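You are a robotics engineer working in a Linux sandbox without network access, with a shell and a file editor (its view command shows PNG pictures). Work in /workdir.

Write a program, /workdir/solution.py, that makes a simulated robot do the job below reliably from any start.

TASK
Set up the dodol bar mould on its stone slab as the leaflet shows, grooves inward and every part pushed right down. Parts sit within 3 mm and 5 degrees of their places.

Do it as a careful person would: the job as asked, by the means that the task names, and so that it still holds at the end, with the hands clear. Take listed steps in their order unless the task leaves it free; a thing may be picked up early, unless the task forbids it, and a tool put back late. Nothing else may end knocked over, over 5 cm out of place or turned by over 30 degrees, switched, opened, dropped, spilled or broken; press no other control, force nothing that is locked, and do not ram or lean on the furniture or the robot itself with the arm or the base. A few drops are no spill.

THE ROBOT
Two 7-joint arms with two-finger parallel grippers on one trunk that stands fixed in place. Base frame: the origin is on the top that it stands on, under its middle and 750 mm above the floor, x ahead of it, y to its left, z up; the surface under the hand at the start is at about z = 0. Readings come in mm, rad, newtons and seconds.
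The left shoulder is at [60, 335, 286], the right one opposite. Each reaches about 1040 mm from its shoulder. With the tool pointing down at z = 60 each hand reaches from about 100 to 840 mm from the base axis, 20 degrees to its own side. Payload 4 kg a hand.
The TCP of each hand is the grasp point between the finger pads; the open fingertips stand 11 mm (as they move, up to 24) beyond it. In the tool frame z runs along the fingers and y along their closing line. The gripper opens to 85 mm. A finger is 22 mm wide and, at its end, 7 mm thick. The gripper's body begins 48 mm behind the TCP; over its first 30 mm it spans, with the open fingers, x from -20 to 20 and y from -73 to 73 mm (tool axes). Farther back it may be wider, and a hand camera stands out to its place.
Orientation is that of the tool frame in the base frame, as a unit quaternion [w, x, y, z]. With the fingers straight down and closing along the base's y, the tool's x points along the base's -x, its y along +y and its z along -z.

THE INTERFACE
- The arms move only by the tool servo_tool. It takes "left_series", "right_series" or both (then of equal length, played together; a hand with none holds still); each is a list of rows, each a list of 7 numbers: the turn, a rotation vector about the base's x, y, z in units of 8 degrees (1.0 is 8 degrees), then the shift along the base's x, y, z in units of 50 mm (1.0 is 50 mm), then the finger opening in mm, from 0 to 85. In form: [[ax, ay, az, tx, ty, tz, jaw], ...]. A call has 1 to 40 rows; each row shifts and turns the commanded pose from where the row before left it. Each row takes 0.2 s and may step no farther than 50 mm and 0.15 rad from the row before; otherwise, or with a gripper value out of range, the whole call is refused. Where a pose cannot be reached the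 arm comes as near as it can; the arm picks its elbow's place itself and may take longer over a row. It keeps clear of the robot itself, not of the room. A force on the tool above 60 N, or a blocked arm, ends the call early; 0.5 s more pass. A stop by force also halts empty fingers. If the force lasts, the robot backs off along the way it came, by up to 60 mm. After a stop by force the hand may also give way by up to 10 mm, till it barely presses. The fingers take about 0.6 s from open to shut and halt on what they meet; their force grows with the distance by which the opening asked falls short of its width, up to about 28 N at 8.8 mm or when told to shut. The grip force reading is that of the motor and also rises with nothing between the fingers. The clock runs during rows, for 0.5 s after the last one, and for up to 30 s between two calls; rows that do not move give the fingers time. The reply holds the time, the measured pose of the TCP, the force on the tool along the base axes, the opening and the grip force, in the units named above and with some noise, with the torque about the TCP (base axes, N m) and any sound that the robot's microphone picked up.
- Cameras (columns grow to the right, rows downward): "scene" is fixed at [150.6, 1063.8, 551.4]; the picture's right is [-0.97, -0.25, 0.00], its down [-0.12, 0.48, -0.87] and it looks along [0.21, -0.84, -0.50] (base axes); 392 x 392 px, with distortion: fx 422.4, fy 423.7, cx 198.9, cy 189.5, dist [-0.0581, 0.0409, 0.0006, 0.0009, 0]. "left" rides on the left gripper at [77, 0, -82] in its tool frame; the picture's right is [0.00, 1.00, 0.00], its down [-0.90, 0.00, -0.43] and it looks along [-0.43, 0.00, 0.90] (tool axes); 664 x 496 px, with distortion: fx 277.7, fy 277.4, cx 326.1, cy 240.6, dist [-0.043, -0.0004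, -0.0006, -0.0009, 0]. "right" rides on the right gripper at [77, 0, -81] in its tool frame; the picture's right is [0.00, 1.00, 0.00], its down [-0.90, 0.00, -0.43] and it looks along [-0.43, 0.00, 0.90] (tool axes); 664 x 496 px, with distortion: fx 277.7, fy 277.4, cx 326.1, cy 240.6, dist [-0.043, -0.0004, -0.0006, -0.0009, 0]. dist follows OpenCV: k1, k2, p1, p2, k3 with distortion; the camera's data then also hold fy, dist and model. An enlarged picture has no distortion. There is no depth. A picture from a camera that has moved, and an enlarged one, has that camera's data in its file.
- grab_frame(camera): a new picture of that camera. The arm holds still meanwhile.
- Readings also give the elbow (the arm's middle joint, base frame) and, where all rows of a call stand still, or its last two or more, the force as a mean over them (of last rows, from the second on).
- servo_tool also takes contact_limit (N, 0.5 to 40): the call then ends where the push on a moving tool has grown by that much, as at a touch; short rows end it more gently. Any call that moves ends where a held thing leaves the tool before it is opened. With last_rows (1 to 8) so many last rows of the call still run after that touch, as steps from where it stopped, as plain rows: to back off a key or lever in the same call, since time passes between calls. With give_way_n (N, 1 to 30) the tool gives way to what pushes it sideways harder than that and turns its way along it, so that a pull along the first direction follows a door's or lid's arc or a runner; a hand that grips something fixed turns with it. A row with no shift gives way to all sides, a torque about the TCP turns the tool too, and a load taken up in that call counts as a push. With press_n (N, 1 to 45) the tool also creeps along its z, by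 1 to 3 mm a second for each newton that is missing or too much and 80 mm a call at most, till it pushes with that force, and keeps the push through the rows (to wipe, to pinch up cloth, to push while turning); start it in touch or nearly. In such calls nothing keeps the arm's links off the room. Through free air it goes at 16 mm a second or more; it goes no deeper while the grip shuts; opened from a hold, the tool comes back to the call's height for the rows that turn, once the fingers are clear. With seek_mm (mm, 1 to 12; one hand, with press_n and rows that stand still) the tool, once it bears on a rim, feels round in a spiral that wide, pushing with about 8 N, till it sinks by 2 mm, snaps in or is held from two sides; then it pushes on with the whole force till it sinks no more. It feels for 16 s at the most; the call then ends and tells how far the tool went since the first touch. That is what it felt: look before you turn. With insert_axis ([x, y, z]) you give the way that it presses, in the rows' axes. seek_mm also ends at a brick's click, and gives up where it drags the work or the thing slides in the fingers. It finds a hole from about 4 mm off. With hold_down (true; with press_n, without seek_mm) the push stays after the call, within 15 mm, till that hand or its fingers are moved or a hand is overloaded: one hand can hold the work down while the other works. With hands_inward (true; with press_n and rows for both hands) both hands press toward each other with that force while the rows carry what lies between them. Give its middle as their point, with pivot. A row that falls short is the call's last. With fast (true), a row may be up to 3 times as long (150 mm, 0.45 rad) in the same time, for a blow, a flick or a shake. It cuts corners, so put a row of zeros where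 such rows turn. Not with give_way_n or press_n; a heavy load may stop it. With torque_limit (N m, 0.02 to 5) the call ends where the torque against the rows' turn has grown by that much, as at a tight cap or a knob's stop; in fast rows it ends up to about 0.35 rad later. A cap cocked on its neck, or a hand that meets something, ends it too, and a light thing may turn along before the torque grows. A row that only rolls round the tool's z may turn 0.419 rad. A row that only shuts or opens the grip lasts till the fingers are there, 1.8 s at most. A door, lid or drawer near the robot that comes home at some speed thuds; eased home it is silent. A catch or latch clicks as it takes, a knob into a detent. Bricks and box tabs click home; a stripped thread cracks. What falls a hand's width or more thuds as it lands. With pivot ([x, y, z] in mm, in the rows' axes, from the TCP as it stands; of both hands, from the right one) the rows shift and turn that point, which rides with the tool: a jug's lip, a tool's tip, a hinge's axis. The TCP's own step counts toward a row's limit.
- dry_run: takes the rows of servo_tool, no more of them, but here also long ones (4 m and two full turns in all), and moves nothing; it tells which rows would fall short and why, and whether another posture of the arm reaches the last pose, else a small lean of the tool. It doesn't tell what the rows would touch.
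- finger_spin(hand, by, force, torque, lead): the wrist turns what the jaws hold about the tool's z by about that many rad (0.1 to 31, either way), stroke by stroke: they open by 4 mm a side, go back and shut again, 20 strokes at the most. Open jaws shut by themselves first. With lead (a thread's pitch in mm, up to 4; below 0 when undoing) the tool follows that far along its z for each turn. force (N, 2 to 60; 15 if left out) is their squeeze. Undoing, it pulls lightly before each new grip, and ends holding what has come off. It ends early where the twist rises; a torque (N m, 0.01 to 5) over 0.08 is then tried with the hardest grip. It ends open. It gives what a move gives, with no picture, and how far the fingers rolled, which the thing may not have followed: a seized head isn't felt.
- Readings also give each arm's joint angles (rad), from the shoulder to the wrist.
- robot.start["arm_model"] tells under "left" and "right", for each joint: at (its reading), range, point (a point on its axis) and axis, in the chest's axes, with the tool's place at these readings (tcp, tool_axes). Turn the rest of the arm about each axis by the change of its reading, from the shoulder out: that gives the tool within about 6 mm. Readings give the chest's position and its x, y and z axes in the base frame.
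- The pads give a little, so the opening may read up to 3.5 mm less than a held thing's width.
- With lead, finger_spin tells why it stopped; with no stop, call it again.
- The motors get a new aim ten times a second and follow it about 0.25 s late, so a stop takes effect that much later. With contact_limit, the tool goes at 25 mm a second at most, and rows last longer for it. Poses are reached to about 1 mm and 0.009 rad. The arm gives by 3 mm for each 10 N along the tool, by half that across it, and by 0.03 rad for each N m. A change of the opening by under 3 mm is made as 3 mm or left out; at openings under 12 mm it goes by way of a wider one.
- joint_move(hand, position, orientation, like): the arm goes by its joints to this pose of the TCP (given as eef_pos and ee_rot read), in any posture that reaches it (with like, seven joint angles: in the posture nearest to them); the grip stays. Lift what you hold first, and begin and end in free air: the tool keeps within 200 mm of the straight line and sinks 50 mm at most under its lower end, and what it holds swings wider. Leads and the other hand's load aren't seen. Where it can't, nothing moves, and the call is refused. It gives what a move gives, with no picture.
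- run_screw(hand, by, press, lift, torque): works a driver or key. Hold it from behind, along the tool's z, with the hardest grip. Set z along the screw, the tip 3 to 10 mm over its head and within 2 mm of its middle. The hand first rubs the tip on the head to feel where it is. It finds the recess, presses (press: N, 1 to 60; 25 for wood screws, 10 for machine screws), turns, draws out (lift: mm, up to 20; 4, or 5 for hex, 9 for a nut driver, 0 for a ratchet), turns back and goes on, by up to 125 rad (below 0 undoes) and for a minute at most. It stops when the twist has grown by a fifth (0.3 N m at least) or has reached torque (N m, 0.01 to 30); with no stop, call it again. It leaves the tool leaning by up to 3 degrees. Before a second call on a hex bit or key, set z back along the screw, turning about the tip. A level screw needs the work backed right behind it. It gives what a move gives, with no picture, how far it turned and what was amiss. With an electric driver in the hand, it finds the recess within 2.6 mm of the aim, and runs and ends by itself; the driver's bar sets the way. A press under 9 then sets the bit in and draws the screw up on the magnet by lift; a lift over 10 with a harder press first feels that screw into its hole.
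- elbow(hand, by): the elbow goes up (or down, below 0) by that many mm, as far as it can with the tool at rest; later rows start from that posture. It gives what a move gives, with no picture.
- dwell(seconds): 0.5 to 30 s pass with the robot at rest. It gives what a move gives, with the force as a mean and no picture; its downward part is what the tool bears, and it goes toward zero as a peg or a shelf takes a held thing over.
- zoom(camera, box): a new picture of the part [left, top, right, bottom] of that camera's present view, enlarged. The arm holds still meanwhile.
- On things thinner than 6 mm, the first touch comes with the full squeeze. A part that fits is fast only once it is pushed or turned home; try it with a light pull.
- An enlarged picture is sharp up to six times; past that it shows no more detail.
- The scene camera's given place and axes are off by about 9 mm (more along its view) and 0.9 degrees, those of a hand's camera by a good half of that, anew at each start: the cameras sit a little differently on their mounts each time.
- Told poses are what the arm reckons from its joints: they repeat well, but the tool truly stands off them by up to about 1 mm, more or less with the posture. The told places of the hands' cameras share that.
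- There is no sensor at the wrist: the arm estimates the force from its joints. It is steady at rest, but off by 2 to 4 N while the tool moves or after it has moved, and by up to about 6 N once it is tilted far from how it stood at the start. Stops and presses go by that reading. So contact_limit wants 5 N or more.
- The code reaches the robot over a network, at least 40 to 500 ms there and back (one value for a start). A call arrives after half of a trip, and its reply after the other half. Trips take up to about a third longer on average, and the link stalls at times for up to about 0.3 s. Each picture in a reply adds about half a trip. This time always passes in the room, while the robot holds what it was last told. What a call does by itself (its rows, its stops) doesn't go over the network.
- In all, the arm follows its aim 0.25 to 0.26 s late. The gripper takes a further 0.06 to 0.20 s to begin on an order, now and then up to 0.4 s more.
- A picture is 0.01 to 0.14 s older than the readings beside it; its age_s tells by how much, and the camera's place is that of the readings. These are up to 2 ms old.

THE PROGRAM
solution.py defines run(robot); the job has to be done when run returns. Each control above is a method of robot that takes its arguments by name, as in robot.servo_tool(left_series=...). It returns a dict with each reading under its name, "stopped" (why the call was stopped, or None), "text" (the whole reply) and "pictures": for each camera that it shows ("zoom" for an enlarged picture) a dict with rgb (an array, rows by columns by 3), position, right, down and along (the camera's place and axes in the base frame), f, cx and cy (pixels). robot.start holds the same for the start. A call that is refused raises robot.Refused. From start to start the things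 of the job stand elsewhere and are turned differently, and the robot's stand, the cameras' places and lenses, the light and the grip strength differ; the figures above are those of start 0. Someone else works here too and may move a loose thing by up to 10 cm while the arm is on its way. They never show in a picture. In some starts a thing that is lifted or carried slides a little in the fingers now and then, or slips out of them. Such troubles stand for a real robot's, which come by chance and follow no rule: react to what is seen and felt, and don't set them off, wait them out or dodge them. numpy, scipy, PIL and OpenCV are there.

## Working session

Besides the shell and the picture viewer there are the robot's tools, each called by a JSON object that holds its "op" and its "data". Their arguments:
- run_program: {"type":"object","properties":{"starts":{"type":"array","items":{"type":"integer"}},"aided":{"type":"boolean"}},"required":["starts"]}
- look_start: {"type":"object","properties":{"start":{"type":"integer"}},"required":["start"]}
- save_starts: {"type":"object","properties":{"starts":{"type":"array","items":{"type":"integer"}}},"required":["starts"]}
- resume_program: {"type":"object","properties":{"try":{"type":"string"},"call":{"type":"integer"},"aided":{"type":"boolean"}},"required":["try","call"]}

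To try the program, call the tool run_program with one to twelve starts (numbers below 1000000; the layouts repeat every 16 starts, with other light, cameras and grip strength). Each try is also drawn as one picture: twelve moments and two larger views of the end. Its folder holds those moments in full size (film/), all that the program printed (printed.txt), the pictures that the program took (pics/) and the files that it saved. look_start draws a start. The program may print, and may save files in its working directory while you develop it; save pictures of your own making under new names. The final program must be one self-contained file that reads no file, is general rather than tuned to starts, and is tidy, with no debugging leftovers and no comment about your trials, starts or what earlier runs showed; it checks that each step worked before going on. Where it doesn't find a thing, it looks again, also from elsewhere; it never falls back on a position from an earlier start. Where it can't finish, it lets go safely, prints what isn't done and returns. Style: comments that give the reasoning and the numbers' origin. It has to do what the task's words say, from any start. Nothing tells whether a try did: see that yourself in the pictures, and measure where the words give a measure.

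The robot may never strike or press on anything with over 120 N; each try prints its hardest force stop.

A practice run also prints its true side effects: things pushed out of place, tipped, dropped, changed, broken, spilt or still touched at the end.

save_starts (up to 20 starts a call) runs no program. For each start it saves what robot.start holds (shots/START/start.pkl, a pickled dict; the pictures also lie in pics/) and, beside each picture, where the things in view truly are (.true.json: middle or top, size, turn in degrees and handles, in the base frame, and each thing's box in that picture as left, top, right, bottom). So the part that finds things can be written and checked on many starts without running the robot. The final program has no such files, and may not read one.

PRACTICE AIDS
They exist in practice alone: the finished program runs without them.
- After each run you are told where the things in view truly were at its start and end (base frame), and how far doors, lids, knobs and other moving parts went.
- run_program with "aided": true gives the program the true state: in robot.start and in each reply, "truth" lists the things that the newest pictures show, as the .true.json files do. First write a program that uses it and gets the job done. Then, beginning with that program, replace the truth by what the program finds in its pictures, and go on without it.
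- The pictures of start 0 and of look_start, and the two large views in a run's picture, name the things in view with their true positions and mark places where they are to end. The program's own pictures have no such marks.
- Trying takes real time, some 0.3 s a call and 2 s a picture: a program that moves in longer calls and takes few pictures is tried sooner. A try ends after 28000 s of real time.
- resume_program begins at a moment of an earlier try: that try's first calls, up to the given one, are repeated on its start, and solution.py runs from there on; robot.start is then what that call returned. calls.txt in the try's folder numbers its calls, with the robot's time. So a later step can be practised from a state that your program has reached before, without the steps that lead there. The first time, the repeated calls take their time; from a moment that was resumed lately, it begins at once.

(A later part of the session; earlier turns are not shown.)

```bash
cd /workdir; cat src/60_arm.py; sed -n 1,200p src/70_bench.py
```

```text
# ---------------------------------------------------------------------------
# One arm: its readings, its postures and its plain moves.
# ---------------------------------------------------------------------------
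class Failed(Exception):
    """A step didn't work; the job goes on another way, or ends."""


DOWN = turn(Y, 180)  # fingers straight down, the camera on the side toward the robot
WIDE_OPEN = 85.0


def camera_pose(picture):
    axes = np.c_[picture["right"], picture["down"], picture["along"]]
    return pose(picture["position"], Rotation.from_matrix(axes).as_matrix())


class Arm:
    def __init__(self, robot, name, listeners):
        self.robot, self.name, self.listeners = robot, name, listeners
        self.side = 1 if name == "left" else -1
        start = robot.start
        self.chain = Chain(start["arm_model"][name], pose(start["chest position"], np.array(start["chest axes"]).T))
        # The base is a round column of 46 mm radius; four crossed boxes come near enough to that.
        self.column = Boxes.join(Boxes.spanning((-47, 47, -20, 20, 0, self.chain.shoulder[2] + 50))
                                 .moved(shift(*self.chain.shoulder[:2]) @ turn(Z, a)) for a in (0, 45, 90, 135))
        # Withdrawn, the upper arm stands upright on that column.
        self.mast = self.column + Boxes(self.chain.shoulder + 220 * Z, (68, 68, 220))
        # told is where the arm says that the tool is; hand is that, as corrected by the last fit.
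        self.told, self.hand, self.bias = np.eye(4), Node(np.eye(4)), np.zeros(3)
        self.held, self.width = None, 0
        self.read(start)
        self.aim, self.jaw = self.told, WIDE_OPEN
        self.picture = start["pictures"][name]
        self.told_mount = inverse(self.told) @ camera_pose(self.picture)
        self.told_mount[1, 3] = 0  # the camera is told to sit midway between the fingers
        self.mount, self.table = Node(self.told_mount), None

    def read(self, reply):
        w, *xyz = reply[f"{self.name}_ee_rot"]
        self.reading = np.array(reply[f"{self.name}_eef_pos"])
        self.stands_at(pose(self.reading + self.bias, Rotation.from_quat([*xyz, w]).as_matrix()))
        self.q = np.array(reply[f"{self.name}_joint angles"])
        self.opening = reply[f"{self.name}_gripper_width"]
        self.t, self.cpu = reply["t"], time.process_time()  # dev
        self.force = np.array(reply[f"{self.name}_contact_force"])

    def read_picture(self, picture):
        """The camera's told place is finer than the readings, which are off by a steady bias of up to 1 mm."""
        told = camera_pose(picture) @ inverse(self.told_mount)
        change = told[:3, 3] - self.reading - self.bias
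        self.bias, self.aim = self.bias + change, shift(*change) @ self.aim
        self.stands_at(told)

    def stands_at(self, told):
        """Each new place gets a node of its own, since earlier pictures hang on the earlier nodes."""
        distance, angle = apart(self.told, told)
        if distance > 0.25 or angle > 0.15:  # more than the readings' noise
            near = distance < 100 and angle < 10  # the arm's error changes only slowly with its posture
            self.hand = Node(self.hand.local @ inverse(self.told) @ told if near else told)
            self.told = told
            if self.held:
                self.held.parent = self.hand

    def tool(self):
        return self.hand.local

    def call(self, control, **arguments):
        """Send one call; returns why it was stopped, if it was."""
        try:
            reply = getattr(self.robot, control)(**arguments)
        except self.robot.Refused as refusal:
            raise Failed(f"{control} was refused: {refusal}") from None
        for arm in self.listeners:
            arm.read(reply)
        self.text = reply["text"]  # dev
        if reply["stopped"]: note("   stopped:", self.name, control, reply["stopped"])  # dev
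        return reply["stopped"]

    def postures(self, T):
        """The postures that reach T clear of the joints' stops, those with the elbow highest first."""
        for swivel in (0, 0.3, -0.3, 0.6, -0.6, 0.9, -0.9):
            for q in self.chain.postures(T, swivel):
                if self.chain.slack(q).min() > 0.04 and abs(q[4]) < 2:  # beyond 2 rad the wrist is turned over
                    yield q

    def links(self, q):
        shoulder, elbow, wrist = self.chain.forward(q)[1]
        return Boxes.bar(shoulder, elbow, 48, 55) + Boxes.bar(elbow, wrist, 46, 46)

    def load(self):
        """The hand and what it holds, in the tool frame."""
        boxes = hand_boxes(round(self.opening))
        return boxes + self.held.shape.solid.moved(self.held.local) if self.held else boxes

    def body(self, q=None):
        """The arm with its load, as it stands or in the posture q."""
        if q is None:
            return self.links(self.q) + self.load().moved(self.tool())
        return self.links(q) + self.load().moved(self.chain.forward(q)[0])

    def bows(self, q):
        """Whether the way by the joints to the posture q bows out from the tool's straight way there."""
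        A, M, B = (self.chain.forward(p)[0] for p in np.linspace(self.q, q, 3))
        distance, angle = apart(M, A @ from_vector(to_vector(inverse(A) @ B) / 2))
        return distance > 20 or angle > 2.5

    def swing(self, T, q, halvings=4):
        """Go by the joints to T, in the posture q.

        With a load the robot chooses ways of its own, so it gets legs too straight to leave it a choice.
        A leg that it refuses is halved as well.
        """
        if not (halvings and self.held and self.bows(q)):
            *xyz, w = Rotation.from_matrix(T[:3, :3]).as_quat().tolist()
            expected = self.t + time.process_time() - self.cpu + 1.05 + 2.88 * np.abs(q - self.q).max(); q0 = self.q  # dev
            try:
                stopped = self.call("joint_move", hand=self.name, position=(T[:3, 3] - self.bias).tolist(),
                                    orientation=[w, *xyz], like=q.tolist())
            except Failed:
                note("   refused", self.name, self.q, q, show(self.tool()), show(T))  # dev
                if not halvings:
                    raise
            else:
                self.aim = self.told if stopped else T
                if np.abs(q - self.q).max() > 0.25: note("   posture differs", self.name, q - self.q)  # dev
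                if self.t - expected > 1.5: note("   slow", self.name, bool(self.held), self.t - expected, q0, q)  # dev
                if stopped:
                    raise Failed(f"the {self.name} arm was stopped on its way: {stopped}")
                return
        midway = (self.q + q) / 2
        self.swing(self.chain.forward(midway)[0], midway, halvings - 1)
        self.swing(T, q, halvings - 1)

    def slide(self, *goals, pace=40.0, **options):
        """Go in straight lines through the goals, pace mm a row. Returns why it was stopped, if it was."""
        rows, correction = [], self.told @ inverse(self.tool())
        for goal in goals:
            goal = correction @ goal
            step = goal[:3, 3] - self.aim[:3, 3]
            spin = Rotation.from_matrix(goal[:3, :3] @ self.aim[:3, :3].T).as_rotvec()
            count = int(np.ceil(max(length(step) / pace, length(spin) / 0.1, 0.1)))
            rows += [[*(spin / np.radians(8) / count).tolist(), *(step / 50 / count).tolist(), self.jaw]] * count
            self.aim = goal
        return self.servo(rows, **options)

    def servo(self, rows, **options):
        stopped = self.call("servo_tool", **{f"{self.name}_series": rows}, **options)
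        if stopped or "press_n" in options:
            self.aim = self.told
        return stopped

    def stay(self, rows=1, **options):
        return self.servo([[0, 0, 0, 0, 0, 0, self.jaw]] * rows, **options)

    def grip(self, jaw):
        self.jaw = min(float(jaw), WIDE_OPEN)
        return self.stay()

    def open_wide(self):
        """Wide open, the fingers hide the least of the picture."""
        if self.jaw != WIDE_OPEN:
            self.grip(WIDE_OPEN)

    def grips(self):
        """Whether the shut fingers rest on something as wide as what they should hold."""
        return abs(self.opening - self.width) < min(4, 0.7 * self.width)


# ---------------------------------------------------------------------------
# The bench: where everything is, how to get about, and how to look again.
# ---------------------------------------------------------------------------
def looking_down(x, y, z, yaw, lean=0):
    """A tool pose; at yaw 180 the camera is on the far side, and lean swings the fingers away from it."""
    return shift(x, y, z) @ turn(Z, yaw) @ turn(Y, -lean) @ DOWN


def spots_in(low, high, count):
    return DICE.uniform(low, high, (count, 3))


class Bench:
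    SLAB_DOUBT = (1.5, 1.5, 0.02, 0.005, 0.005, 0.5)  # once it is measured, the slab can only slide on the table

    def __init__(self, robot):
        self.robot, self.arms = robot, []
        self.arms += [Arm(robot, name, self.arms) for name in ("left", "right")]
        self.things, self.walls, self.slab, self.surveyed = [], Boxes(), None, False
        self.span = (-330, 330)  # the stretch of y that is known to be table
        self.mishaps = 0         # since the last part was gained

    def other(self, arm):
        return self.arms[arm is self.arms[0]]

    def loose(self, kind=None):
        return [t for t in self.things if t.kind in PARTS and t.parent is None and kind in (None, t.kind)]

    def placed(self, kind=None):
        return [t for t in self.things if self.slab and t.parent is self.slab and kind in (None, t.kind)]

    def but(self, *things):
        return [t for t in self.things if t not in things]

    def free_slots(self, kind):
        return [slot for slot in SLOTS[kind] if not any(part.slot is slot for part in self.placed(kind))]

    def admit(self, part):
        """Count a part as placed if it sits in a free slot: the task's 3 mm and 5 degrees, less a margin."""
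        for slot, symmetry in itertools.product(self.free_slots(part.kind), SYMMETRIES[part.kind]):
            distance, angle = apart(self.slab.local @ slot, part.world() @ symmetry)
            if distance < 2.5 and angle < 4:
                part.hang_on(self.slab)
                part.local, part.slot = part.local @ symmetry, slot
                return True
        return False

    # Getting about ---------------------------------------------------------
    def obstacles(self, *ignored):
        """All that stands still, except the arms' own columns."""
        held = [arm.held for arm in self.arms]
        return TABLE + STAND + self.walls + Boxes.join(t.solid() for t in self.but(*held, *ignored))

    def columns(self):
        return Boxes.join(arm.column for arm in self.arms)

    def posture(self, arm, T, obstacles):
        """The best posture for T whose links keep clear of the obstacles, or None."""
        obstacles += self.other(arm).column
        return next((q for q in arm.postures(T) if arm.links(q).gap(obstacles, 15) > 12), None)

    @staticmethod
    def between(arm, a, b):
        """Postures on the way from a to b, as joint_move takes it, about 25 mm apart."""
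        steps = int(apart(*(arm.chain.forward(q)[0] for q in (a, b)))[0] / 25 + np.abs(a - b).max() / 0.15) + 2
        return np.linspace(a, b, steps + 1)[1:-1]

    def clear_way(self, arm, stops, obstacles):
        """Whether the arm gets from each posture to the next with room to spare: 25 mm at the hand, 8 mm at the links."""
        load, solid = arm.load(), obstacles + self.columns()

        def gaps(q):
            return np.array([load.moved(arm.chain.forward(q)[0]).gap(solid, 40), arm.links(q).gap(obstacles, 15)])

        for a, b in zip(stops, stops[1:]):
            at_ends = np.minimum(gaps(a), gaps(b))  # a leg that begins or ends in a tight place may stay nearly as tight
            need = np.minimum((25, 8), np.minimum(0.7 * at_ends, at_ends - 1))
            line = np.linspace(*(arm.chain.forward(q)[0][:3, 3] for q in (a, b)), 20)
            for q in self.between(arm, a, b):
                place = arm.chain.forward(q)[0][:3, 3]
                # joint_move takes no way that dips by 50 mm or strays 200 mm from the straight line.
                if place[2] < line[:, 2].min() - 40 or length(line - place).min() > 180 or (gaps(q) < need).any():
                    return False
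        return True

    def route(self, arm, goal, obstacles):
        """Stops (pose, posture) on the way to goal: direct if that is clear, else higher or in shorter legs."""
        here, last = arm.tool(), self.posture(arm, goal, obstacles)
        load, solid = arm.load(), obstacles + self.columns()
        if last is None or load.moved(goal).gap(solid) < 3:
            return None
        middle = arm.chain.forward((arm.q + last) / 2)[0]
        middle[:3, 3] = (here[:3, 3] + goal[:3, 3]) / 2
        inward = middle.copy()
        inward[0, 3] = 340  # midway between the robot and the leaflet
        detours = [[], [middle], [raised(middle, 80)], [raised(inward, 80)], [raised(inward, 200)]]
        out, into = (T @ shift(z=-90) for T in (here, goal))  # straight back along the fingers
        detours += [[out], [into], [out, into]]
        for height in (80, 180):
            detours += [[raised(T, height) for T in via] for via in ([here], [goal], [here, goal], [here, inward, goal])]
        for place, yaw in zip(spots_in((-120, -200, 50), (150, 200, 300), 30), itertools.cycle((0, 180, 90, -90))):
            aside = shift(*DICE.uniform((-150, -150, 0), 150)) @ here  # to get round the other arm where the two cross
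            detours += [[shift(*place) @ inward], [looking_down(*(inward[:3, 3] + place), yaw)], [aside]]
        for via in detours:
            postures = [self.posture(arm, T, obstacles) for T in via] + [last]
            if (all(q is not None for q in postures) and all(load.moved(T).gap(solid, 20) > 15 for T in via)
                    and self.clear_way(arm, [arm.q, *postures], obstacles)):
                return list(zip([*via, goal], postures))
        return None

    def way(self, arm, goal):
        """A route past the other arm as that stands now."""
        return self.route(arm, goal, self.obstacles() + self.other(arm).body().grown(8))

    def follow(self, arm, stops):
        for T, q in stops:
            arm.swing(T, q)

    def travel(self, arm, goal):
        """Move through free air; the other arm withdraws if it is in the way."""
        stops = self.way(arm, goal)
        if stops is None:
            wanted = self.route(arm, goal, self.obstacles() + self.other(arm).mast)
            if wanted:
                postures = [arm.q] + [q for _, q in wanted]
                swept = [q for a, b in zip(postures, postures[1:]) for q in (*self.between(arm, a, b)[::3], b)]
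                self.withdraw(self.other(arm), Boxes.join(arm.body(q) for q in swept))
                stops = self.way(arm, goal)
        if stops is None:
            raise Failed(f"the {arm.name} arm has no clear way to {goal[:3, 3].round()}")
        self.follow(arm, stops)

    def berths(self, arm, busy):
        """Poses on an arm's own side, above the leaflet's height and well away from the busy boxes."""
        beside = max(250, arm.side * (self.slab.local[1, 3] if self.slab else 0) + 330)
        for z, out, x in itertools.product((340, 450), (0, 130, 260), (380, 480, 280, 160)):
            T = looking_down(x, arm.side * (beside + out), z, 180)
            q = self.posture(arm, T, self.obstacles())
            if q is not None and arm.links(q).gap(busy) > 20 and arm.load().moved(T).gap(busy + self.obstacles()) > 45:
                yield T

    def withdraw(self, arm, busy=Boxes(), may_wait=True):
        """Take an arm to a berth; if the other arm hems it in, that one goes first."""
        for T in itertools.islice(self.berths(arm, busy), 2 if may_wait else 8):
            stops = [] if max(apart(arm.tool(), T)) < 5 else self.way(arm, T)
            if stops is not None:
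                return self.follow(arm, stops)
        if not may_wait:
            raise Failed(f"the {arm.name} arm can't withdraw")
        self.withdraw(self.other(arm), may_wait=False)
        return self.withdraw(arm, busy, may_wait=False)

    # Looking ---------------------------------------------------------------
    def photo(self, arm, focus=None):
        """A picture from a hand's camera, enlarged on the focus points if there are any."""
        robot = STAND + self.columns()
        for each in self.arms:
            body = finger_boxes(each.opening) + PALM if each is arm else hand_boxes(each.opening, 0)
            robot += body.grown(2).moved(each.tool())
        robot += self.other(arm).links(self.other(arm).q)
        box = None if focus is None else self.frame(arm, focus)
        if box:
            picture = self.robot.zoom(camera=arm.name, box=box)["pictures"]["zoom"]
        else:
            picture = self.robot.grab_frame(camera=arm.name)["pictures"][arm.name]
        arm.read_picture(picture)
        view = View(picture, arm.hand, arm.mount, robot)
        view.table = None if box else table_tints(view, self.span)
        view.table = arm.table = arm.table if view.table is None else view.table
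        view.arm = arm
        SHOTS.append(None); view.number = len(SHOTS)  # dev
        return view

    @staticmethod
    def frame(arm, points):
        """The part of a camera's picture that holds the points, or None if that is most of it."""
        picture = arm.picture
        p = carry(inverse(arm.tool() @ arm.mount.local), points)
        pixels = p[:, :2] / np.maximum(p[:, 2:], 20) * picture["f"] + [picture["cx"], picture["cy"]]
        size = np.array(picture["rgb"].shape[1::-1])
        low, high = np.clip(pixels.min(0) - 10, 0, size), np.clip(pixels.max(0) + 10, 0, size)
        half = size / 2 * max(((high - low) / size).max(), 1 / 5)  # sharp up to six times
        if half[0] > 0.4 * size[0]:
            return None
        middle = np.clip((low + high) / 2, half, size - half)
        return np.r_[middle - half, middle + half].round().astype(int).tolist()

    @staticmethod
    def stations(views):
        """The doubts of the places that the pictures were taken from: the tool stands up to 1 mm off its told pose."""
        return {view.station: (0.5, 0.5, 0.5, 0.06, 0.06, 0.06) for view in views}

    def look_from(self, arm, poses):
        """A picture from each of the poses that the arm can get to."""
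        views = []
        for T in poses:
            try:
                self.travel(arm, T)
            except Failed as failure:
                note("   no view:", failure)  # dev
```

```bash
cd /workdir; sed -n 200,400p src/70_bench.py
```

```text
                note("   no view:", failure)  # dev
                continue
            views.append(self.photo(arm))
        return views

    def survey(self):
        """Find the slab, calibrate the cameras on it, and find the wall. Returns the pictures."""
        # The hand that is farther on the other's side goes first. 380 mm is well above the leaflet.
        arms = sorted(self.arms, key=lambda arm: arm.side * arm.tool()[1, 3])
        views = []
        for x, y, lean in ((400, 200, 0), (300, 330, 0), (450, 150, 10)):
            for arm in arms:
                views += self.look_from(arm, [looking_down(x, arm.side * y, 380, 180, lean)])
            self.slab = self.rough_slab(views)
            if self.slab:
                break
        else:
            raise Failed("the slab is nowhere to be seen")
        self.things = [self.slab]
        self.span = self.slab.local[1, 3] + np.array([-500, 500])
        views += self.look_all_over()
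        self.calibrate(views)
        self.find_wall(views)
        self.surveyed = True
        return views

    def take_stock(self):
        """Find everything anew, since anything may have been moved or have fallen."""
        views = self.look_all_over() if self.surveyed else self.survey()
        self.check_built(views)
        # A part is likely where it was, though after three mishaps in a row that belief may be their cause.
        likely = self.loose() if self.mishaps % 3 else []
        # Or it is in or just above a place, where it is too hidden to show by its colour.
        likely += [Thing(kind, self.slab.local @ slot) for kind in reversed(SLOTS) for slot in self.free_slots(kind)]
        self.find_furniture(views)
        self.confirm(likely, views)
        self.find_parts(views)
        for arm in self.arms:
            if self.missing():
                views = views + self.look_into_corners(arm)
                self.find_parts(views)
        fit(views, self.things, {**{t: (2, 2, 2, 2, 2, 2) for t in self.loose()}, self.slab: self.SLAB_DOUBT,
                                 **self.stations(views),
                                 **{arm.mount: (1, 1, 1, 0.2, 0.2, 0.2) for arm in self.arms}}, (1.5, 1))
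        dump("stock", views, self.things)  # dev
        for part in self.loose():
            self.admit(part)

    def look_all_over(self):
        """Each hand takes five pictures of its side of the table and three of the slab."""
        for arm in self.arms:
            self.withdraw(arm)
        return [view for arm in self.arms for view in self.look_beside(arm) + self.look_at_slab(arm)]

    def look_at_slab(self, arm):
        """Three pictures from around the slab; the arm then withdraws."""
        above = [looking_down(*self.slab.local[:3, 3], yaw, lean) @ shift(-45, 0, -210)
                 for yaw, lean in ((180 - arm.side * 100, 0), (180, 15), (180 + arm.side * 100, 15))]
        views = self.look_from(arm, above)
        self.withdraw(arm)
        return views

    def missing(self):
        return [kind for kind, count in PARTS.items() if sum(t.kind == kind for t in self.things) < count]

    def find_slab_again(self, views):
        """The slab, with all that is built on it: where it was, or else where its colour shows."""
        slab = self.slab
        share = best_fit(views, slab, {slab: self.SLAB_DOUBT}, (2, 1.5, 1), self.but(slab), enough=0.88)
        before = slab.local
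        note("slab again", share, show(before))  # dev
        rough = share < 0.88 and self.rough_slab(views)  # shifted along its edges, it still fits most of them
        if rough:
            slab.local = min((rough.local @ turn(Z, a) for a in (0, 180)), key=lambda T: apart(T, before)[1])
            anew = best_fit(views, slab, {slab: (6, 6, 0.5, 0.05, 0.05, 3)}, (12, 6, 3, 1.5), self.placed(), 20, 0.88)
            slab.local = slab.local if anew > share else before

    def check_built(self, views):
        """Forget the placed parts that the pictures don't show in their places."""
        slab = self.slab
        self.find_slab_again(views)
        fit(views, [slab, *self.placed()], {slab: self.SLAB_DOUBT, **self.stations(views)}, (2, 1.5, 1), self.things)
        note("slab alone", support(views, Thing("slab", slab.local), self.but(slab))[0])  # dev
        if support(views, Thing("slab", slab.local), self.but(slab))[0] < 0.5:  # by itself, as parts may have come off
            raise Failed("the slab is nowhere to be seen")
        for part in self.placed():
            part.local, seeing = part.slot, nearest_views(views, part.world()[:3, 3], 6)
            share = best_fit(seeing, part, {part: (0.7, 0.7, 1, 1, 0.5, 0.5)}, (2, 1), self.but(part), tries=3, enough=0.75)
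            note("placed", part.kind, share, six(inverse(part.slot) @ part.local))  # dev
            part.hang_on(None)
            if share < 0.55 or not self.admit(part):
                self.things.remove(part)

    def look_into_corners(self, arm):
        """Pictures of the table's back, far end and front on the arm's side, which the first ones hardly show."""
        y = self.slab.local[1, 3]
        views = self.look_from(arm, [looking_down(x, y + arm.side * aside, 330, yaw, lean) for x, aside, yaw, lean in (
            (330, 100, 180, 25), (400, 100, 0, 10), (430, 300, 0, 15), (400, 430, arm.side * 90, 20),
            (330, 430, 180 - arm.side * 30, 25), (330, 250, 180, 25))])
        self.withdraw(arm)
        return views

    def look_beside(self, arm):
        """Five pictures of the arm's side of the slab, where the parts boards lie."""
        y = self.slab.local[1, 3] + arm.side * 310
        return self.look_from(arm, [looking_down(x, y + aside, 330, yaw, lean) for x, aside, yaw, lean in (
            (480, -30, 90, 8), (290, -30, 90, 8), (330, 0, 180, 15), (290, 30, -90, 8), (480, 30, -90, 8))])

    @staticmethod
    def rough_slab(views):
        """The slab by its colour alone, since the cameras aren't calibrated yet."""
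        views = [v for v in views if v.table is not None]
        search = Search("slab", views, [])
        seeds = search.seeds(spots_in((150, -600, SLAB_TOP), (600, 600, SLAB_TOP), 3000)) if views else []
        if len(seeds) < 20:
            return None
        T = search.best(seeds)
        return Thing("slab", T) if search.score(T[None])[0] > 0.3 * 260 * 170 else None

    def calibrate(self, views):
        """The cameras sit up to 15 mm and 0.7 degrees off their told places. The slab's edges show by how much."""
        for arm in self.arms:
            own = [v for v in views if v.arm is arm]
            free = {self.slab: (6, 6, 0.5, 0.1, 0.1, 2), arm.mount: (4, 4, 8, 0.5, 0.5, 0.5)}
            share = best_fit(own, self.slab, free, (8, 5, 3, 1.5), tries=20, enough=0.95)
            note("calibrated", arm.name, share, (arm.mount.local - arm.told_mount)[:3, 3], show(self.slab.local))  # dev
            if share < 0.6:
                raise Failed(f"the {arm.name} camera's pictures of the slab don't agree")
        fit(views, [self.slab], {self.slab: (2, 2, 0.5, 0.1, 0.1, 1),
                                 **{arm.mount: (3, 3, 3, 0.3, 0.3, 0.3) for arm in self.arms}}, (2, 1))

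    def all_spots(self):
        """Where parts may be: all over the table within reach, up to the top of the finished mould."""
        y = self.slab.local[1, 3]
        spots = spots_in((0, y - 650, 0), (700, y + 650, 90), 150000)
        return spots[~self.walls.grown(20).hold(spots)]

    def find_wall(self, views):
        """The wall on the right, where the table's colour gives way to its grey."""
        y = self.slab.local[1, 3]
        for view in views:
            view.colours = view.colours or colour_maps(view)
        for edge in np.arange(y - 250, y - 900, -10):
            line = np.c_[np.arange(100, 600, 20), np.full(25, edge), np.zeros(25)]
            votes = np.concatenate([v.sample(v.colours["wall"].astype(np.float32), pixels[None])[0][v.inside(pixels)]
                                    for v in views for pixels in [v.project(line)[0]]])
            if len(votes) > 10 and votes.mean() > 0:  # its dark foot begins about 30 mm sooner
                self.walls += Boxes.spanning((-400, 1000, edge - 300, edge + 30, 0, 1500))
                break

    def find_furniture(self, views):
        """The leaflet and the two parts boards. The leaflet is in the arms' way, so it is never forgotten."""
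        leaflets = [t for t in self.things if t.kind == "leaflet"]
        self.things, spots = [self.slab, *self.placed()], self.all_spots()[:10000]
        leaflet = find("leaflet", views, self.things, spots[spots[:, 0] > 420])
        if leaflet and not leaflets:  # the back wall stands behind its prop
            self.walls += Boxes.spanning((leaflet.local[0, 3] + 200, 1200, -1200, 1200, 0, 1500))
        self.things += [leaflet] if leaflet else leaflets
        for _ in range(2):
            tray = find("tray", views, self.things, spots[spots[:, 0] < 520])
            if tray:
                stands = [Thing(kind, turn(Z, angle), tray) for kind in ("rests", "fins") for angle in (0, 180)]
                self.things += [tray, max(stands, key=lambda s: support(views, s, self.things, 0.6)[0])]
        note("furniture", [(t.kind, show(t.world())) for t in self.things if t.kind not in PARTS], self.walls.centres + self.walls.halves * [-1, 1, 0])  # dev

    def confirm(self, guesses, views):
        """Add the parts that the pictures show at or near the guesses."""
        for guess in guesses:
            seeing = nearest_views(views, guess.local[:3, 3], 8)
            share, part = settle(guess, seeing, self.things, (2, 1, 4, 2, 2, 1), rounds=2)
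            if share > 0.5: note("likely", guess.kind, share, show(part.local))  # dev
            if share > 0.78 and guess.kind in self.missing():
                # A clip's strip fits along any straight edge, so its colours have to show as well.
                if guess.kind != "clip" or Search("clip", seeing, self.things).score(part.local[None])[0] > 0:
                    self.things.append(part)

    def find_parts(self, views):
        """Add the parts that are missing, as far as the pictures show them."""
        spots = self.all_spots()
        for kind, count in PARTS.items():
            while sum(t.kind == kind for t in self.things) < count:
                part = find(kind, views, self.things, spots)
                if part is None:
                    break
                self.things.append(part)
                note("found", kind, show(part.local), support(nearest_views(views, part.local[:3, 3], 8), part, self.things))  # dev
```

```bash
cd /workdir; cat src/80_plan.py
```

```text
# ---------------------------------------------------------------------------
# Planning: how to hold a part, how to pass it on, and where to watch it from.
# ---------------------------------------------------------------------------
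# tool: the tool's pose in the part's frame. placing: whether the part can go into the mould held like this.
Grasp = collections.namedtuple("Grasp", "tool width cost placing")
Pick = collections.namedtuple("Pick", "cost arm part grasp opening")
Setting = collections.namedtuple("Setting", "cost slot symmetry opening")
Handover = collections.namedtuple("Handover", "giver_pose grasp")
Push = collections.namedtuple("Push", "arm opening tool way")


def grasp_family(frame, width, offsets, tips, placing):
    """Grasps that come down the frame's z and close along its y, with the fingertips at one of the heights."""
    for x, (depth, tip), pitch, yaw in itertools.product(offsets, enumerate(tips), (0, 15, -15, 30, -30, 45, -45), (0, 180)):
        lowest = tip + 11 * abs(np.sin(np.radians(pitch)))  # the corner of a finger that is 22 mm wide
        tool = frame @ shift(x, 0, lowest) @ turn(Y, pitch) @ turn(Z, yaw) @ DOWN @ shift(z=-fingertip(width))
        # Off its middle a part's weight twists it in the fingers, and a leaning hand pushes it askew.
        yield Grasp(tool, width, abs(x) / 20 + abs(pitch) / 10 + 1.5 * depth, placing)


def flat_grasps(part):
    """Grasps across the height of a rail or board that lies on its side: square to it, or upright where it leans."""
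    up, half = part.world()[2, :3], part.shape.half
    lean = np.degrees(np.arctan2(-up[1], up[2]))
    square = 90 * np.sign(lean)
    if part.kind == "clip" or abs(lean - square) > 40:
        return []
    grasps = []
    for angle in (square, lean) if abs(lean - square) > 3 else (square,):
        corners = Boxes(np.zeros(3), half).corners()[0] @ turn(X, angle)[:3, :3]
        tips = corners[:, 2].min() + half[1] * np.array([0.4, 1.0])
        grasps += grasp_family(turn(X, angle), round(np.ptp(corners[:, 1])), half[0] * np.linspace(-0.9, 0.9, 9), tips, False)
    return grasps


ENDWISE = turn(Y, 90)  # for a part that has come to lean steeply on something
STRIP = shift(z=-3)    # the middle of a clip's strip
GRASPS = {
    "rail": [*grasp_family(np.eye(4), 20, range(-100, 101, 20), (-6, 4), True)],
    "end board": [*grasp_family(np.eye(4), 12, range(-36, 37, 12), (-4, 6), True),
                  *grasp_family(ENDWISE, 12, (0, 12), (25, 35), False)],
    "divider": [*grasp_family(np.eye(4), 4, range(-36, 37, 12), (0, 10), True),
                *grasp_family(ENDWISE, 4, (0, 15), (25, 35), False)],
    # A clip goes in by its grip. Fallen, it is lifted by the strip: by its faces beside the grip, or by its edges.
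    "clip": [*grasp_family(np.eye(4), 12, (0, 8, -8), (3,), True),
             *(g for a in (90, -90) for g in grasp_family(STRIP @ turn(X, a), 4, (37,), (-5.5, 0), False)),
             *(g for a in (0, 180) for g in grasp_family(STRIP @ turn(X, a), 15.6, (37, 55), (-9,), False)),
             *grasp_family(STRIP @ ENDWISE, 15.6, (0,), (45,), False)],
}


def openings(width):
    """A roomy and a tight opening for a width. Under 12 mm the fingers would swing wider on their way."""
    return width + 16, max(width + 6, 13)


def levelled(T):
    """An upright part's pose without a slight roll, which the pictures tell poorly and the fingers undo anyway."""
    roll = (np.degrees(np.arctan2(T[2, 1], T[2, 2])) + 90) % 180 - 90
    return T @ turn(X, -roll) if abs(roll) < 12 and abs(T[2, 0]) < 0.7 else T


def all_grasps(kind):
    return [grasp._replace(tool=symmetry @ grasp.tool) for symmetry in SYMMETRIES[kind] for grasp in GRASPS[kind]]


def steep(T):
    """Whether a tool points down, give or take 50 degrees."""
    return T[2, 2] < -0.64


def by_cost(candidates, judge):
    """The plans that judge makes of the candidates, cheapest first. Each begins with a cost; judge only adds to it."""
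    plans = []
    for candidate in sorted(candidates, key=lambda c: c[0]):
        while plans and plans[0].cost <= candidate[0]:
            yield plans.pop(0)
        plan = judge(*candidate)
        if plan:
            plans = sorted([*plans, plan], key=lambda p: p.cost)
    yield from plans


class Planner(Bench):
    STAND_OFF = 100.0  # from here a hand's camera sees all of the part that it is about to take
    HOVER = 35.0       # a carried part arrives this far above its entry

    def seat(self, slot):
        """A slot's pose as the rails truly stand, for they have half a millimetre of play on their pins."""
        rails = sorted(self.placed("rail"), key=lambda rail: rail.slot[1, 3])
        if len(rails) == 2:
            a, b = (carry(rail.local @ inverse(rail.slot), [slot[0, 3], rail.slot[1, 3], RAIL_HEIGHT]) for rail in rails)
            slot = shift(*(a + b)[:2] / 2, slot[2, 3]) @ turn(Z, heading(b - a))
        return self.slab.local @ slot

    def reaches(self, arm, poses, obstacles):
        """Whether the arm can take its hand through the poses without turning the wrist round on the way."""
        postures = [self.posture(arm, T, obstacles) for T in poses]
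        return all(q is not None for q in postures) and np.ptp(postures, axis=0).max() < 1

    @staticmethod
    def room(T, opening, obstacles, back=0):
        """The least clearance, up to 10 mm, of the hand at T and on its way there from so far back."""
        return min(hand_boxes(opening).moved(T @ shift(z=-b)).gap(obstacles, 10) for b in {0, back / 4, back / 2, back})

    def setting(self, arm, part, in_hand):
        """The best way for an arm to put in a part that it holds like this, or None."""
        kind, other = part.kind, self.other(arm)
        obstacles = self.obstacles(part) + other.mast
        in_the_way = Boxes.join(t.solid() for t in self.loose() if t is not part)
        width = 2 * np.abs(in_hand[1, :3]) @ (SHAPES[kind].half if kind != "clip" else [0, 6, 17])

        def judge(cost, slot, symmetry, T):
            hover = raised(T, ENTRY[kind] + self.HOVER)
            if (part.shape.solid.moved(self.seat(slot)).gap(in_the_way) < 1
                    or not self.reaches(arm, [T, hover, T @ shift(z=-70)], obstacles) or not self.leaves_berth(arm, T)):
                return None
            for extra, opening in enumerate(openings(round(width))):
                if min(self.room(T, opening, obstacles, 70), self.room(hover, opening, obstacles)) > 2.5:
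                    return Setting(cost + extra, slot, symmetry, opening)
            return None

        candidates = []
        for slot, symmetry in itertools.product(self.free_slots(kind), SYMMETRIES[kind]):
            T = self.seat(slot) @ inverse(in_hand @ symmetry)
            if steep(T) and abs(T[2, 1]) < 0.2:
                # The far slot first, so that the hand need not reach over what it has built.
                candidates.append((-0.005 * length(T[:3, 3] - arm.chain.shoulder) + 0.3 * T[0, 0], slot, symmetry, T))
        return next(by_cost(candidates, judge), None)

    def picks(self, parts, placing):
        """The ways to take one of the parts, best first; with placing, only by grasps that suit the mould."""
        around = {(arm, part): self.obstacles(part) + self.other(arm).mast for arm in self.arms for part in parts}

        def judge(cost, arm, part, grasp, T):
            obstacles = around[arm, part]
            if not self.reaches(arm, [T, T @ shift(z=-self.STAND_OFF), raised(T, 110)], obstacles):
                return None
            obstacles += arm.column
            if min(self.room(raised(T, height), grasp.width, obstacles) for height in (0, 50, 100)) < 0.3:
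                return None
            obstacles += part.shape.solid.moved(levelled(part.world()))
            gap, opening = max((min(self.room(T, opening, obstacles, self.STAND_OFF), 5), opening)
                               for opening in openings(grasp.width))
            return Pick(cost + 1.2 * (5 - gap), arm, part, grasp, opening) if gap > 0.5 else None

        candidates = []
        for part in parts:
            P = levelled(part.world())
            on_slab = P[2, 3] > SLAB_TOP and self.slab.solid().gap(part.solid()) < 45  # it is in the others' way
            for arm, grasp in itertools.product(self.arms, all_grasps(part.kind) + flat_grasps(part)):
                T = P @ grasp.tool
                if steep(T) and (grasp.placing or not placing):
                    across = max(0, arm.side * (self.slab.local[1, 3] - P[1, 3]))  # on the other arm's side
                    cost = grasp.cost + 3 * (1 + T[2, 2]) + min(across / 50, 5) + 0.2 * T[0, 0] - 20 * on_slab
                    cost += max(0, self.mishaps - 1) * DICE.random()  # what fails again and again is tried otherwise
                    candidates.append((cost, arm, part, grasp, T))
        return by_cost(candidates, judge)

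    def needed(self, arm, T):
        """The room that an arm takes up while it goes in to T along its fingers and lifts from there."""
        poses = [T, T @ shift(z=-self.STAND_OFF), raised(T, 110)]
        postures = [self.posture(arm, T, self.obstacles() + self.other(arm).mast) for T in poses]
        return Boxes.join(arm.body(q) for q in postures if q is not None)

    def leaves_berth(self, arm, T):
        """Whether the other arm has somewhere to go while this one works at T."""
        return next(self.berths(self.other(arm), self.needed(arm, T)), None) is not None

    def plan_fetch(self, kind):
        """The pick for the next part: one that leads straight to the mould if there is any, else by a handover."""
        for direct in (True, False):
            for plan in itertools.islice(self.picks(self.loose(kind), direct), 150 if direct else 25):
                arm, part, grasp = plan.arm, plan.part, plan.grasp
                goes_on = (self.setting(arm, part, inverse(grasp.tool)) if direct
                           else self.handover(arm, part, grasp.tool, grasp.width))
                T = levelled(part.world()) @ grasp.tool
                if (goes_on and self.leaves_berth(arm, T)
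                        and self.route(arm, T @ shift(z=-self.STAND_OFF), self.obstacles() + self.other(arm).mast)):
                    return plan
        return None

    def push_ways(self, part, obstacles):
        """The shifts that a part is free to make, those first that leave a hand the most room to grasp it."""
        P = part.world()
        grasps = [g for g in all_grasps(part.kind) + flat_grasps(part) if (P @ g.tool)[2, 2] < -0.95]
        home = unit(np.array([350, self.slab.local[1, 3], P[2, 3]]) - P[:3, 3])  # away from the table's edges
        merits = []
        # Within 20 degrees of square to a face, a finger doesn't slip along it.
        for face, slant, distance in itertools.product(range(0, 360, 90), (0, 20, -20), (8, 16, 30, 60, 100, 150)):
            way = distance * turn(Z, heading(P[:3, 0]) + face + slant)[:3, 0]
            path = [shift(*way * share + 2.5 * Z) for share in (0.25, 0.5, 0.75, 1)]
            jam = min(0, *(part.solid().moved(M).gap(obstacles, 1) for M in path))
            room = max((self.room(shift(*way) @ P @ g.tool, g.width + 16, obstacles) for g in grasps), default=0)
            aloof = part.solid().moved(shift(*way + 20 * Z)).gap(obstacles, 20)  # from what is taller than the stands
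            gain = 7 - distance / 50 if room > 2 else room + distance / 100  # if none is enough, a long one changes most
            merit = gain + aloof / 5 + 3 * jam + home @ way / 100
            merits.append((merit + 0.4 * self.mishaps * DICE.random(), way))
        return [way for _, way in sorted(merits, key=lambda m: -m[0])]

    @staticmethod
    def beside(part, way, aside):
        """A random opening and pose of a hand with a fingertip 1 mm short of the part, to push it that way; or None."""
        # The shut fingers push steadily. One finger of the open, tilted hand gets into a narrower gap.
        opening, roll = [(0, 0), (0, 20), (0, -20), (WIDE_OPEN, 15), (WIDE_OPEN, -15)][DICE.integers(5)]
        P, solid, way = part.world(), part.solid(), unit(way)
        T = turn(Z, heading(P[:3, 0]) + 90 * DICE.integers(4)) @ turn(Y, DICE.choice([0, 0, 25, -25])) @ turn(X, roll) @ DOWN
        corners = finger_boxes(opening).moved(T).corners().reshape(-1, 3)
        tip = corners[corners[:, 2] < corners[:, 2].min() + 12]
        heights = solid.corners()[..., 2]
        low = max(heights.min(), 0) + 0.8
        height = low + DICE.random() ** 2 * max(heights.max() - 3 - low, 0)
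        T[:2, 3] = (P[:3, 3] + aside * cross(Z, way) - (length(part.shape.half) + 100) * way - tip.mean(0))[:2]
        T[2, 3] = height - tip[:, 2].min()
        for _ in range(12):
            gap = hand_boxes(opening).moved(T).gap(solid)
            if gap < 1.3:
                bites = finger_boxes(opening).moved(shift(*5 * way + 2 * Z) @ T).gap(solid) < 0
                return (opening, T) if bites else None
            T = shift(*(gap - 1) * way) @ T
        return None

    def plan_push(self, part):
        """How to push a part that no grasp fits into the open."""
        obstacles = self.obstacles(part) + self.columns()
        arms = sorted(self.arms, key=lambda arm: -arm.side * (part.local[1, 3] - self.slab.local[1, 3]))
        for way, spread in itertools.product(self.push_ways(part, obstacles), np.linspace(0, part.shape.half[0], 200)):
            opening, T = self.beside(part, way, spread * DICE.uniform(-1, 1)) or (0, None)
            if T is None or any(self.room(shift(*way * share) @ T, opening, obstacles) < 0.4 for share in np.linspace(0, 1, 8)):
                continue
            ends = [T, shift(*way) @ T]
            ups = [raised(at, height) for at in ends for height in (15, 40, self.STAND_OFF)]
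            if (all(self.room(at, opening, obstacles) > 0.4 for at in ups)
                    and all(self.room(at, opening, part.solid()) > 0.4 for at in ups[:3])):
                for arm in arms:
                    if self.reaches(arm, ends + ups, self.obstacles(part) + self.other(arm).mast) and self.leaves_berth(arm, T):
                        return Push(arm, opening, T, way)
        raise Failed(f"no hand can get at the {part.kind}")

    def handover(self, giver, part, held_by, width):
        """Where the giver, whose tool has the pose held_by on the part, offers it and how the other hand takes it."""
        taker = self.other(giver)
        giving = Boxes.join(hand_boxes(opening).moved(held_by @ shift(z=-back))
                            for opening, back in ((round(width), 0), (round(width) + 16, 0), (round(width) + 16, 35)))
        for grasp in sorted(all_grasps(part.kind), key=lambda g: g.cost):
            if (grasp.placing and grasp.tool[:3, 2] @ held_by[:3, 2] < 0.3
                    and self.room(grasp.tool, grasp.width + 20, giving, 80) > 6
                    and self.room(grasp.tool, grasp.width + 20, part.shape.solid) > 1
                    and self.setting(taker, part, inverse(grasp.tool))):
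                T = self.meeting(giver, part, held_by, grasp.tool)
                if T is not None:
                    return Handover(T, grasp)
        return None

    def meeting(self, giver, part, held_by, taken_by):
        """The giver's pose for a handover: the hands lean toward each other, each from its own side."""
        taker, obstacles = self.other(giver), self.obstacles(part)
        across = unit(held_by[:3, 2] - taken_by[:3, 2]) * -giver.side
        down = held_by[:3, 2] + taken_by[:3, 2] + 0.01 * held_by[:3, 0]
        up = -unit(down - (down @ across) * across)
        upright = pose(axes=np.array([cross(across, up), across, up]))
        middle = carry(upright, (held_by[:3, 3] + taken_by[:3, 3]) / 2)
        for yaw, x, y, z in itertools.product((0, 25, -25, 50, -50), (350, 420), (0, 100, -100), (190, 280)):
            P = shift(x, y, z) @ turn(Z, yaw) @ shift(*-middle) @ upright
            A, B = P @ held_by, P @ taken_by
            if all(self.reaches(arm, [T, T @ shift(z=-90)], obstacles) and self.room(T, WIDE_OPEN, obstacles, 90) >= 10
                   for arm, T in ((giver, A), (taker, B))) and part.shape.solid.moved(P).gap(obstacles) > 30:
                if giver.links(self.posture(giver, A, obstacles)).gap(taker.links(self.posture(taker, B, obstacles))) > 40:
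                    return A
        return None

    def posts(self, watcher, P, half, hiding, busy):
        """Tool poses from which the watcher sees a part of this half size at P, most nearly from its side first."""
        obstacles, corners = self.obstacles() + busy, carry(P, Boxes(np.zeros(3), half).corners()[0])
        candidates = []
        for azimuth, elevation, distance, lift in itertools.product(range(0, 360, 15), (25, 35, 48), (280, 340, 410), (8, -8, 24)):
            out = (turn(Z, azimuth) @ turn(Y, -elevation))[:3, 0]
            cost = 3 * (out @ P[:3, 0]) ** 2 - 0.7 * watcher.side * out[1] + abs(elevation - 33) / 30 + distance / 200
            # The camera looks 25 degrees off the fingers; lift raises the part clear of them in the picture.
            candidates.append((cost + 0.3 * (lift != 8), azimuth - 180, 90 - elevation - 25 + lift, P[:3, 3] + distance * out))
        for _, yaw, lean, eye in sorted(candidates, key=lambda c: c[0]):
            T = looking_down(0, 0, 0, yaw, lean)
            T[:3, 3] = eye - carry(T, watcher.mount.local[:3, 3])
            if (hand_boxes(WIDE_OPEN).moved(T).gap(obstacles + self.columns(), 30) > 22
                    and (hiding + finger_boxes(WIDE_OPEN).moved(T)).hides(corners, eye).sum() <= 2
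                    and self.posture(watcher, T, obstacles) is not None):
                yield T

    def free_places(self, arm):
        """Poses on the bare table for the held part, on the face that is turned from the hand, the nearest first."""
        part, T = arm.held, arm.tool()
        P = looking_down(*T[:3, 3], heading(T[:3, 1]) - 90) @ part.local
        k = np.abs(P[2, :3]).argmax()
        tilt = cross(P[:3, k] * np.sign(P[2, k]), Z)
        P = pose(P[:3, 3], rodrigues(unit(tilt) * np.arcsin(length(tilt))) @ P[:3, :3])
        others = STAND + self.walls + self.columns() + Boxes.join(t.solid() for t in self.but(part) if t.kind != "tray")
        trays = Boxes.join(t.solid() for t in self.things if t.kind == "tray")
        places = itertools.product(range(160, 500, 30), np.arange(*self.span, 30), (0, 90, -90))
        for x, y, yaw in sorted(places, key=lambda p: length(p[:2] - P[:2, 3]) + abs(p[2])):
            T = shift(x, y) @ turn(Z, yaw) @ pose(axes=P[:3, :3])
            T = raised(T, -part.shape.solid.moved(T).corners()[..., 2].min())
            feet = part.shape.solid.moved(T).corners().reshape(-1, 3) * [1, 1, 0] + TRAY_TOP / 2 * Z
            if trays.hold(feet).all():
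                T = raised(T, TRAY_TOP)
            if part.shape.solid.moved(T).gap(others) > 25 and part.shape.solid.moved(T).gap(trays) > -2:
                yield T
```

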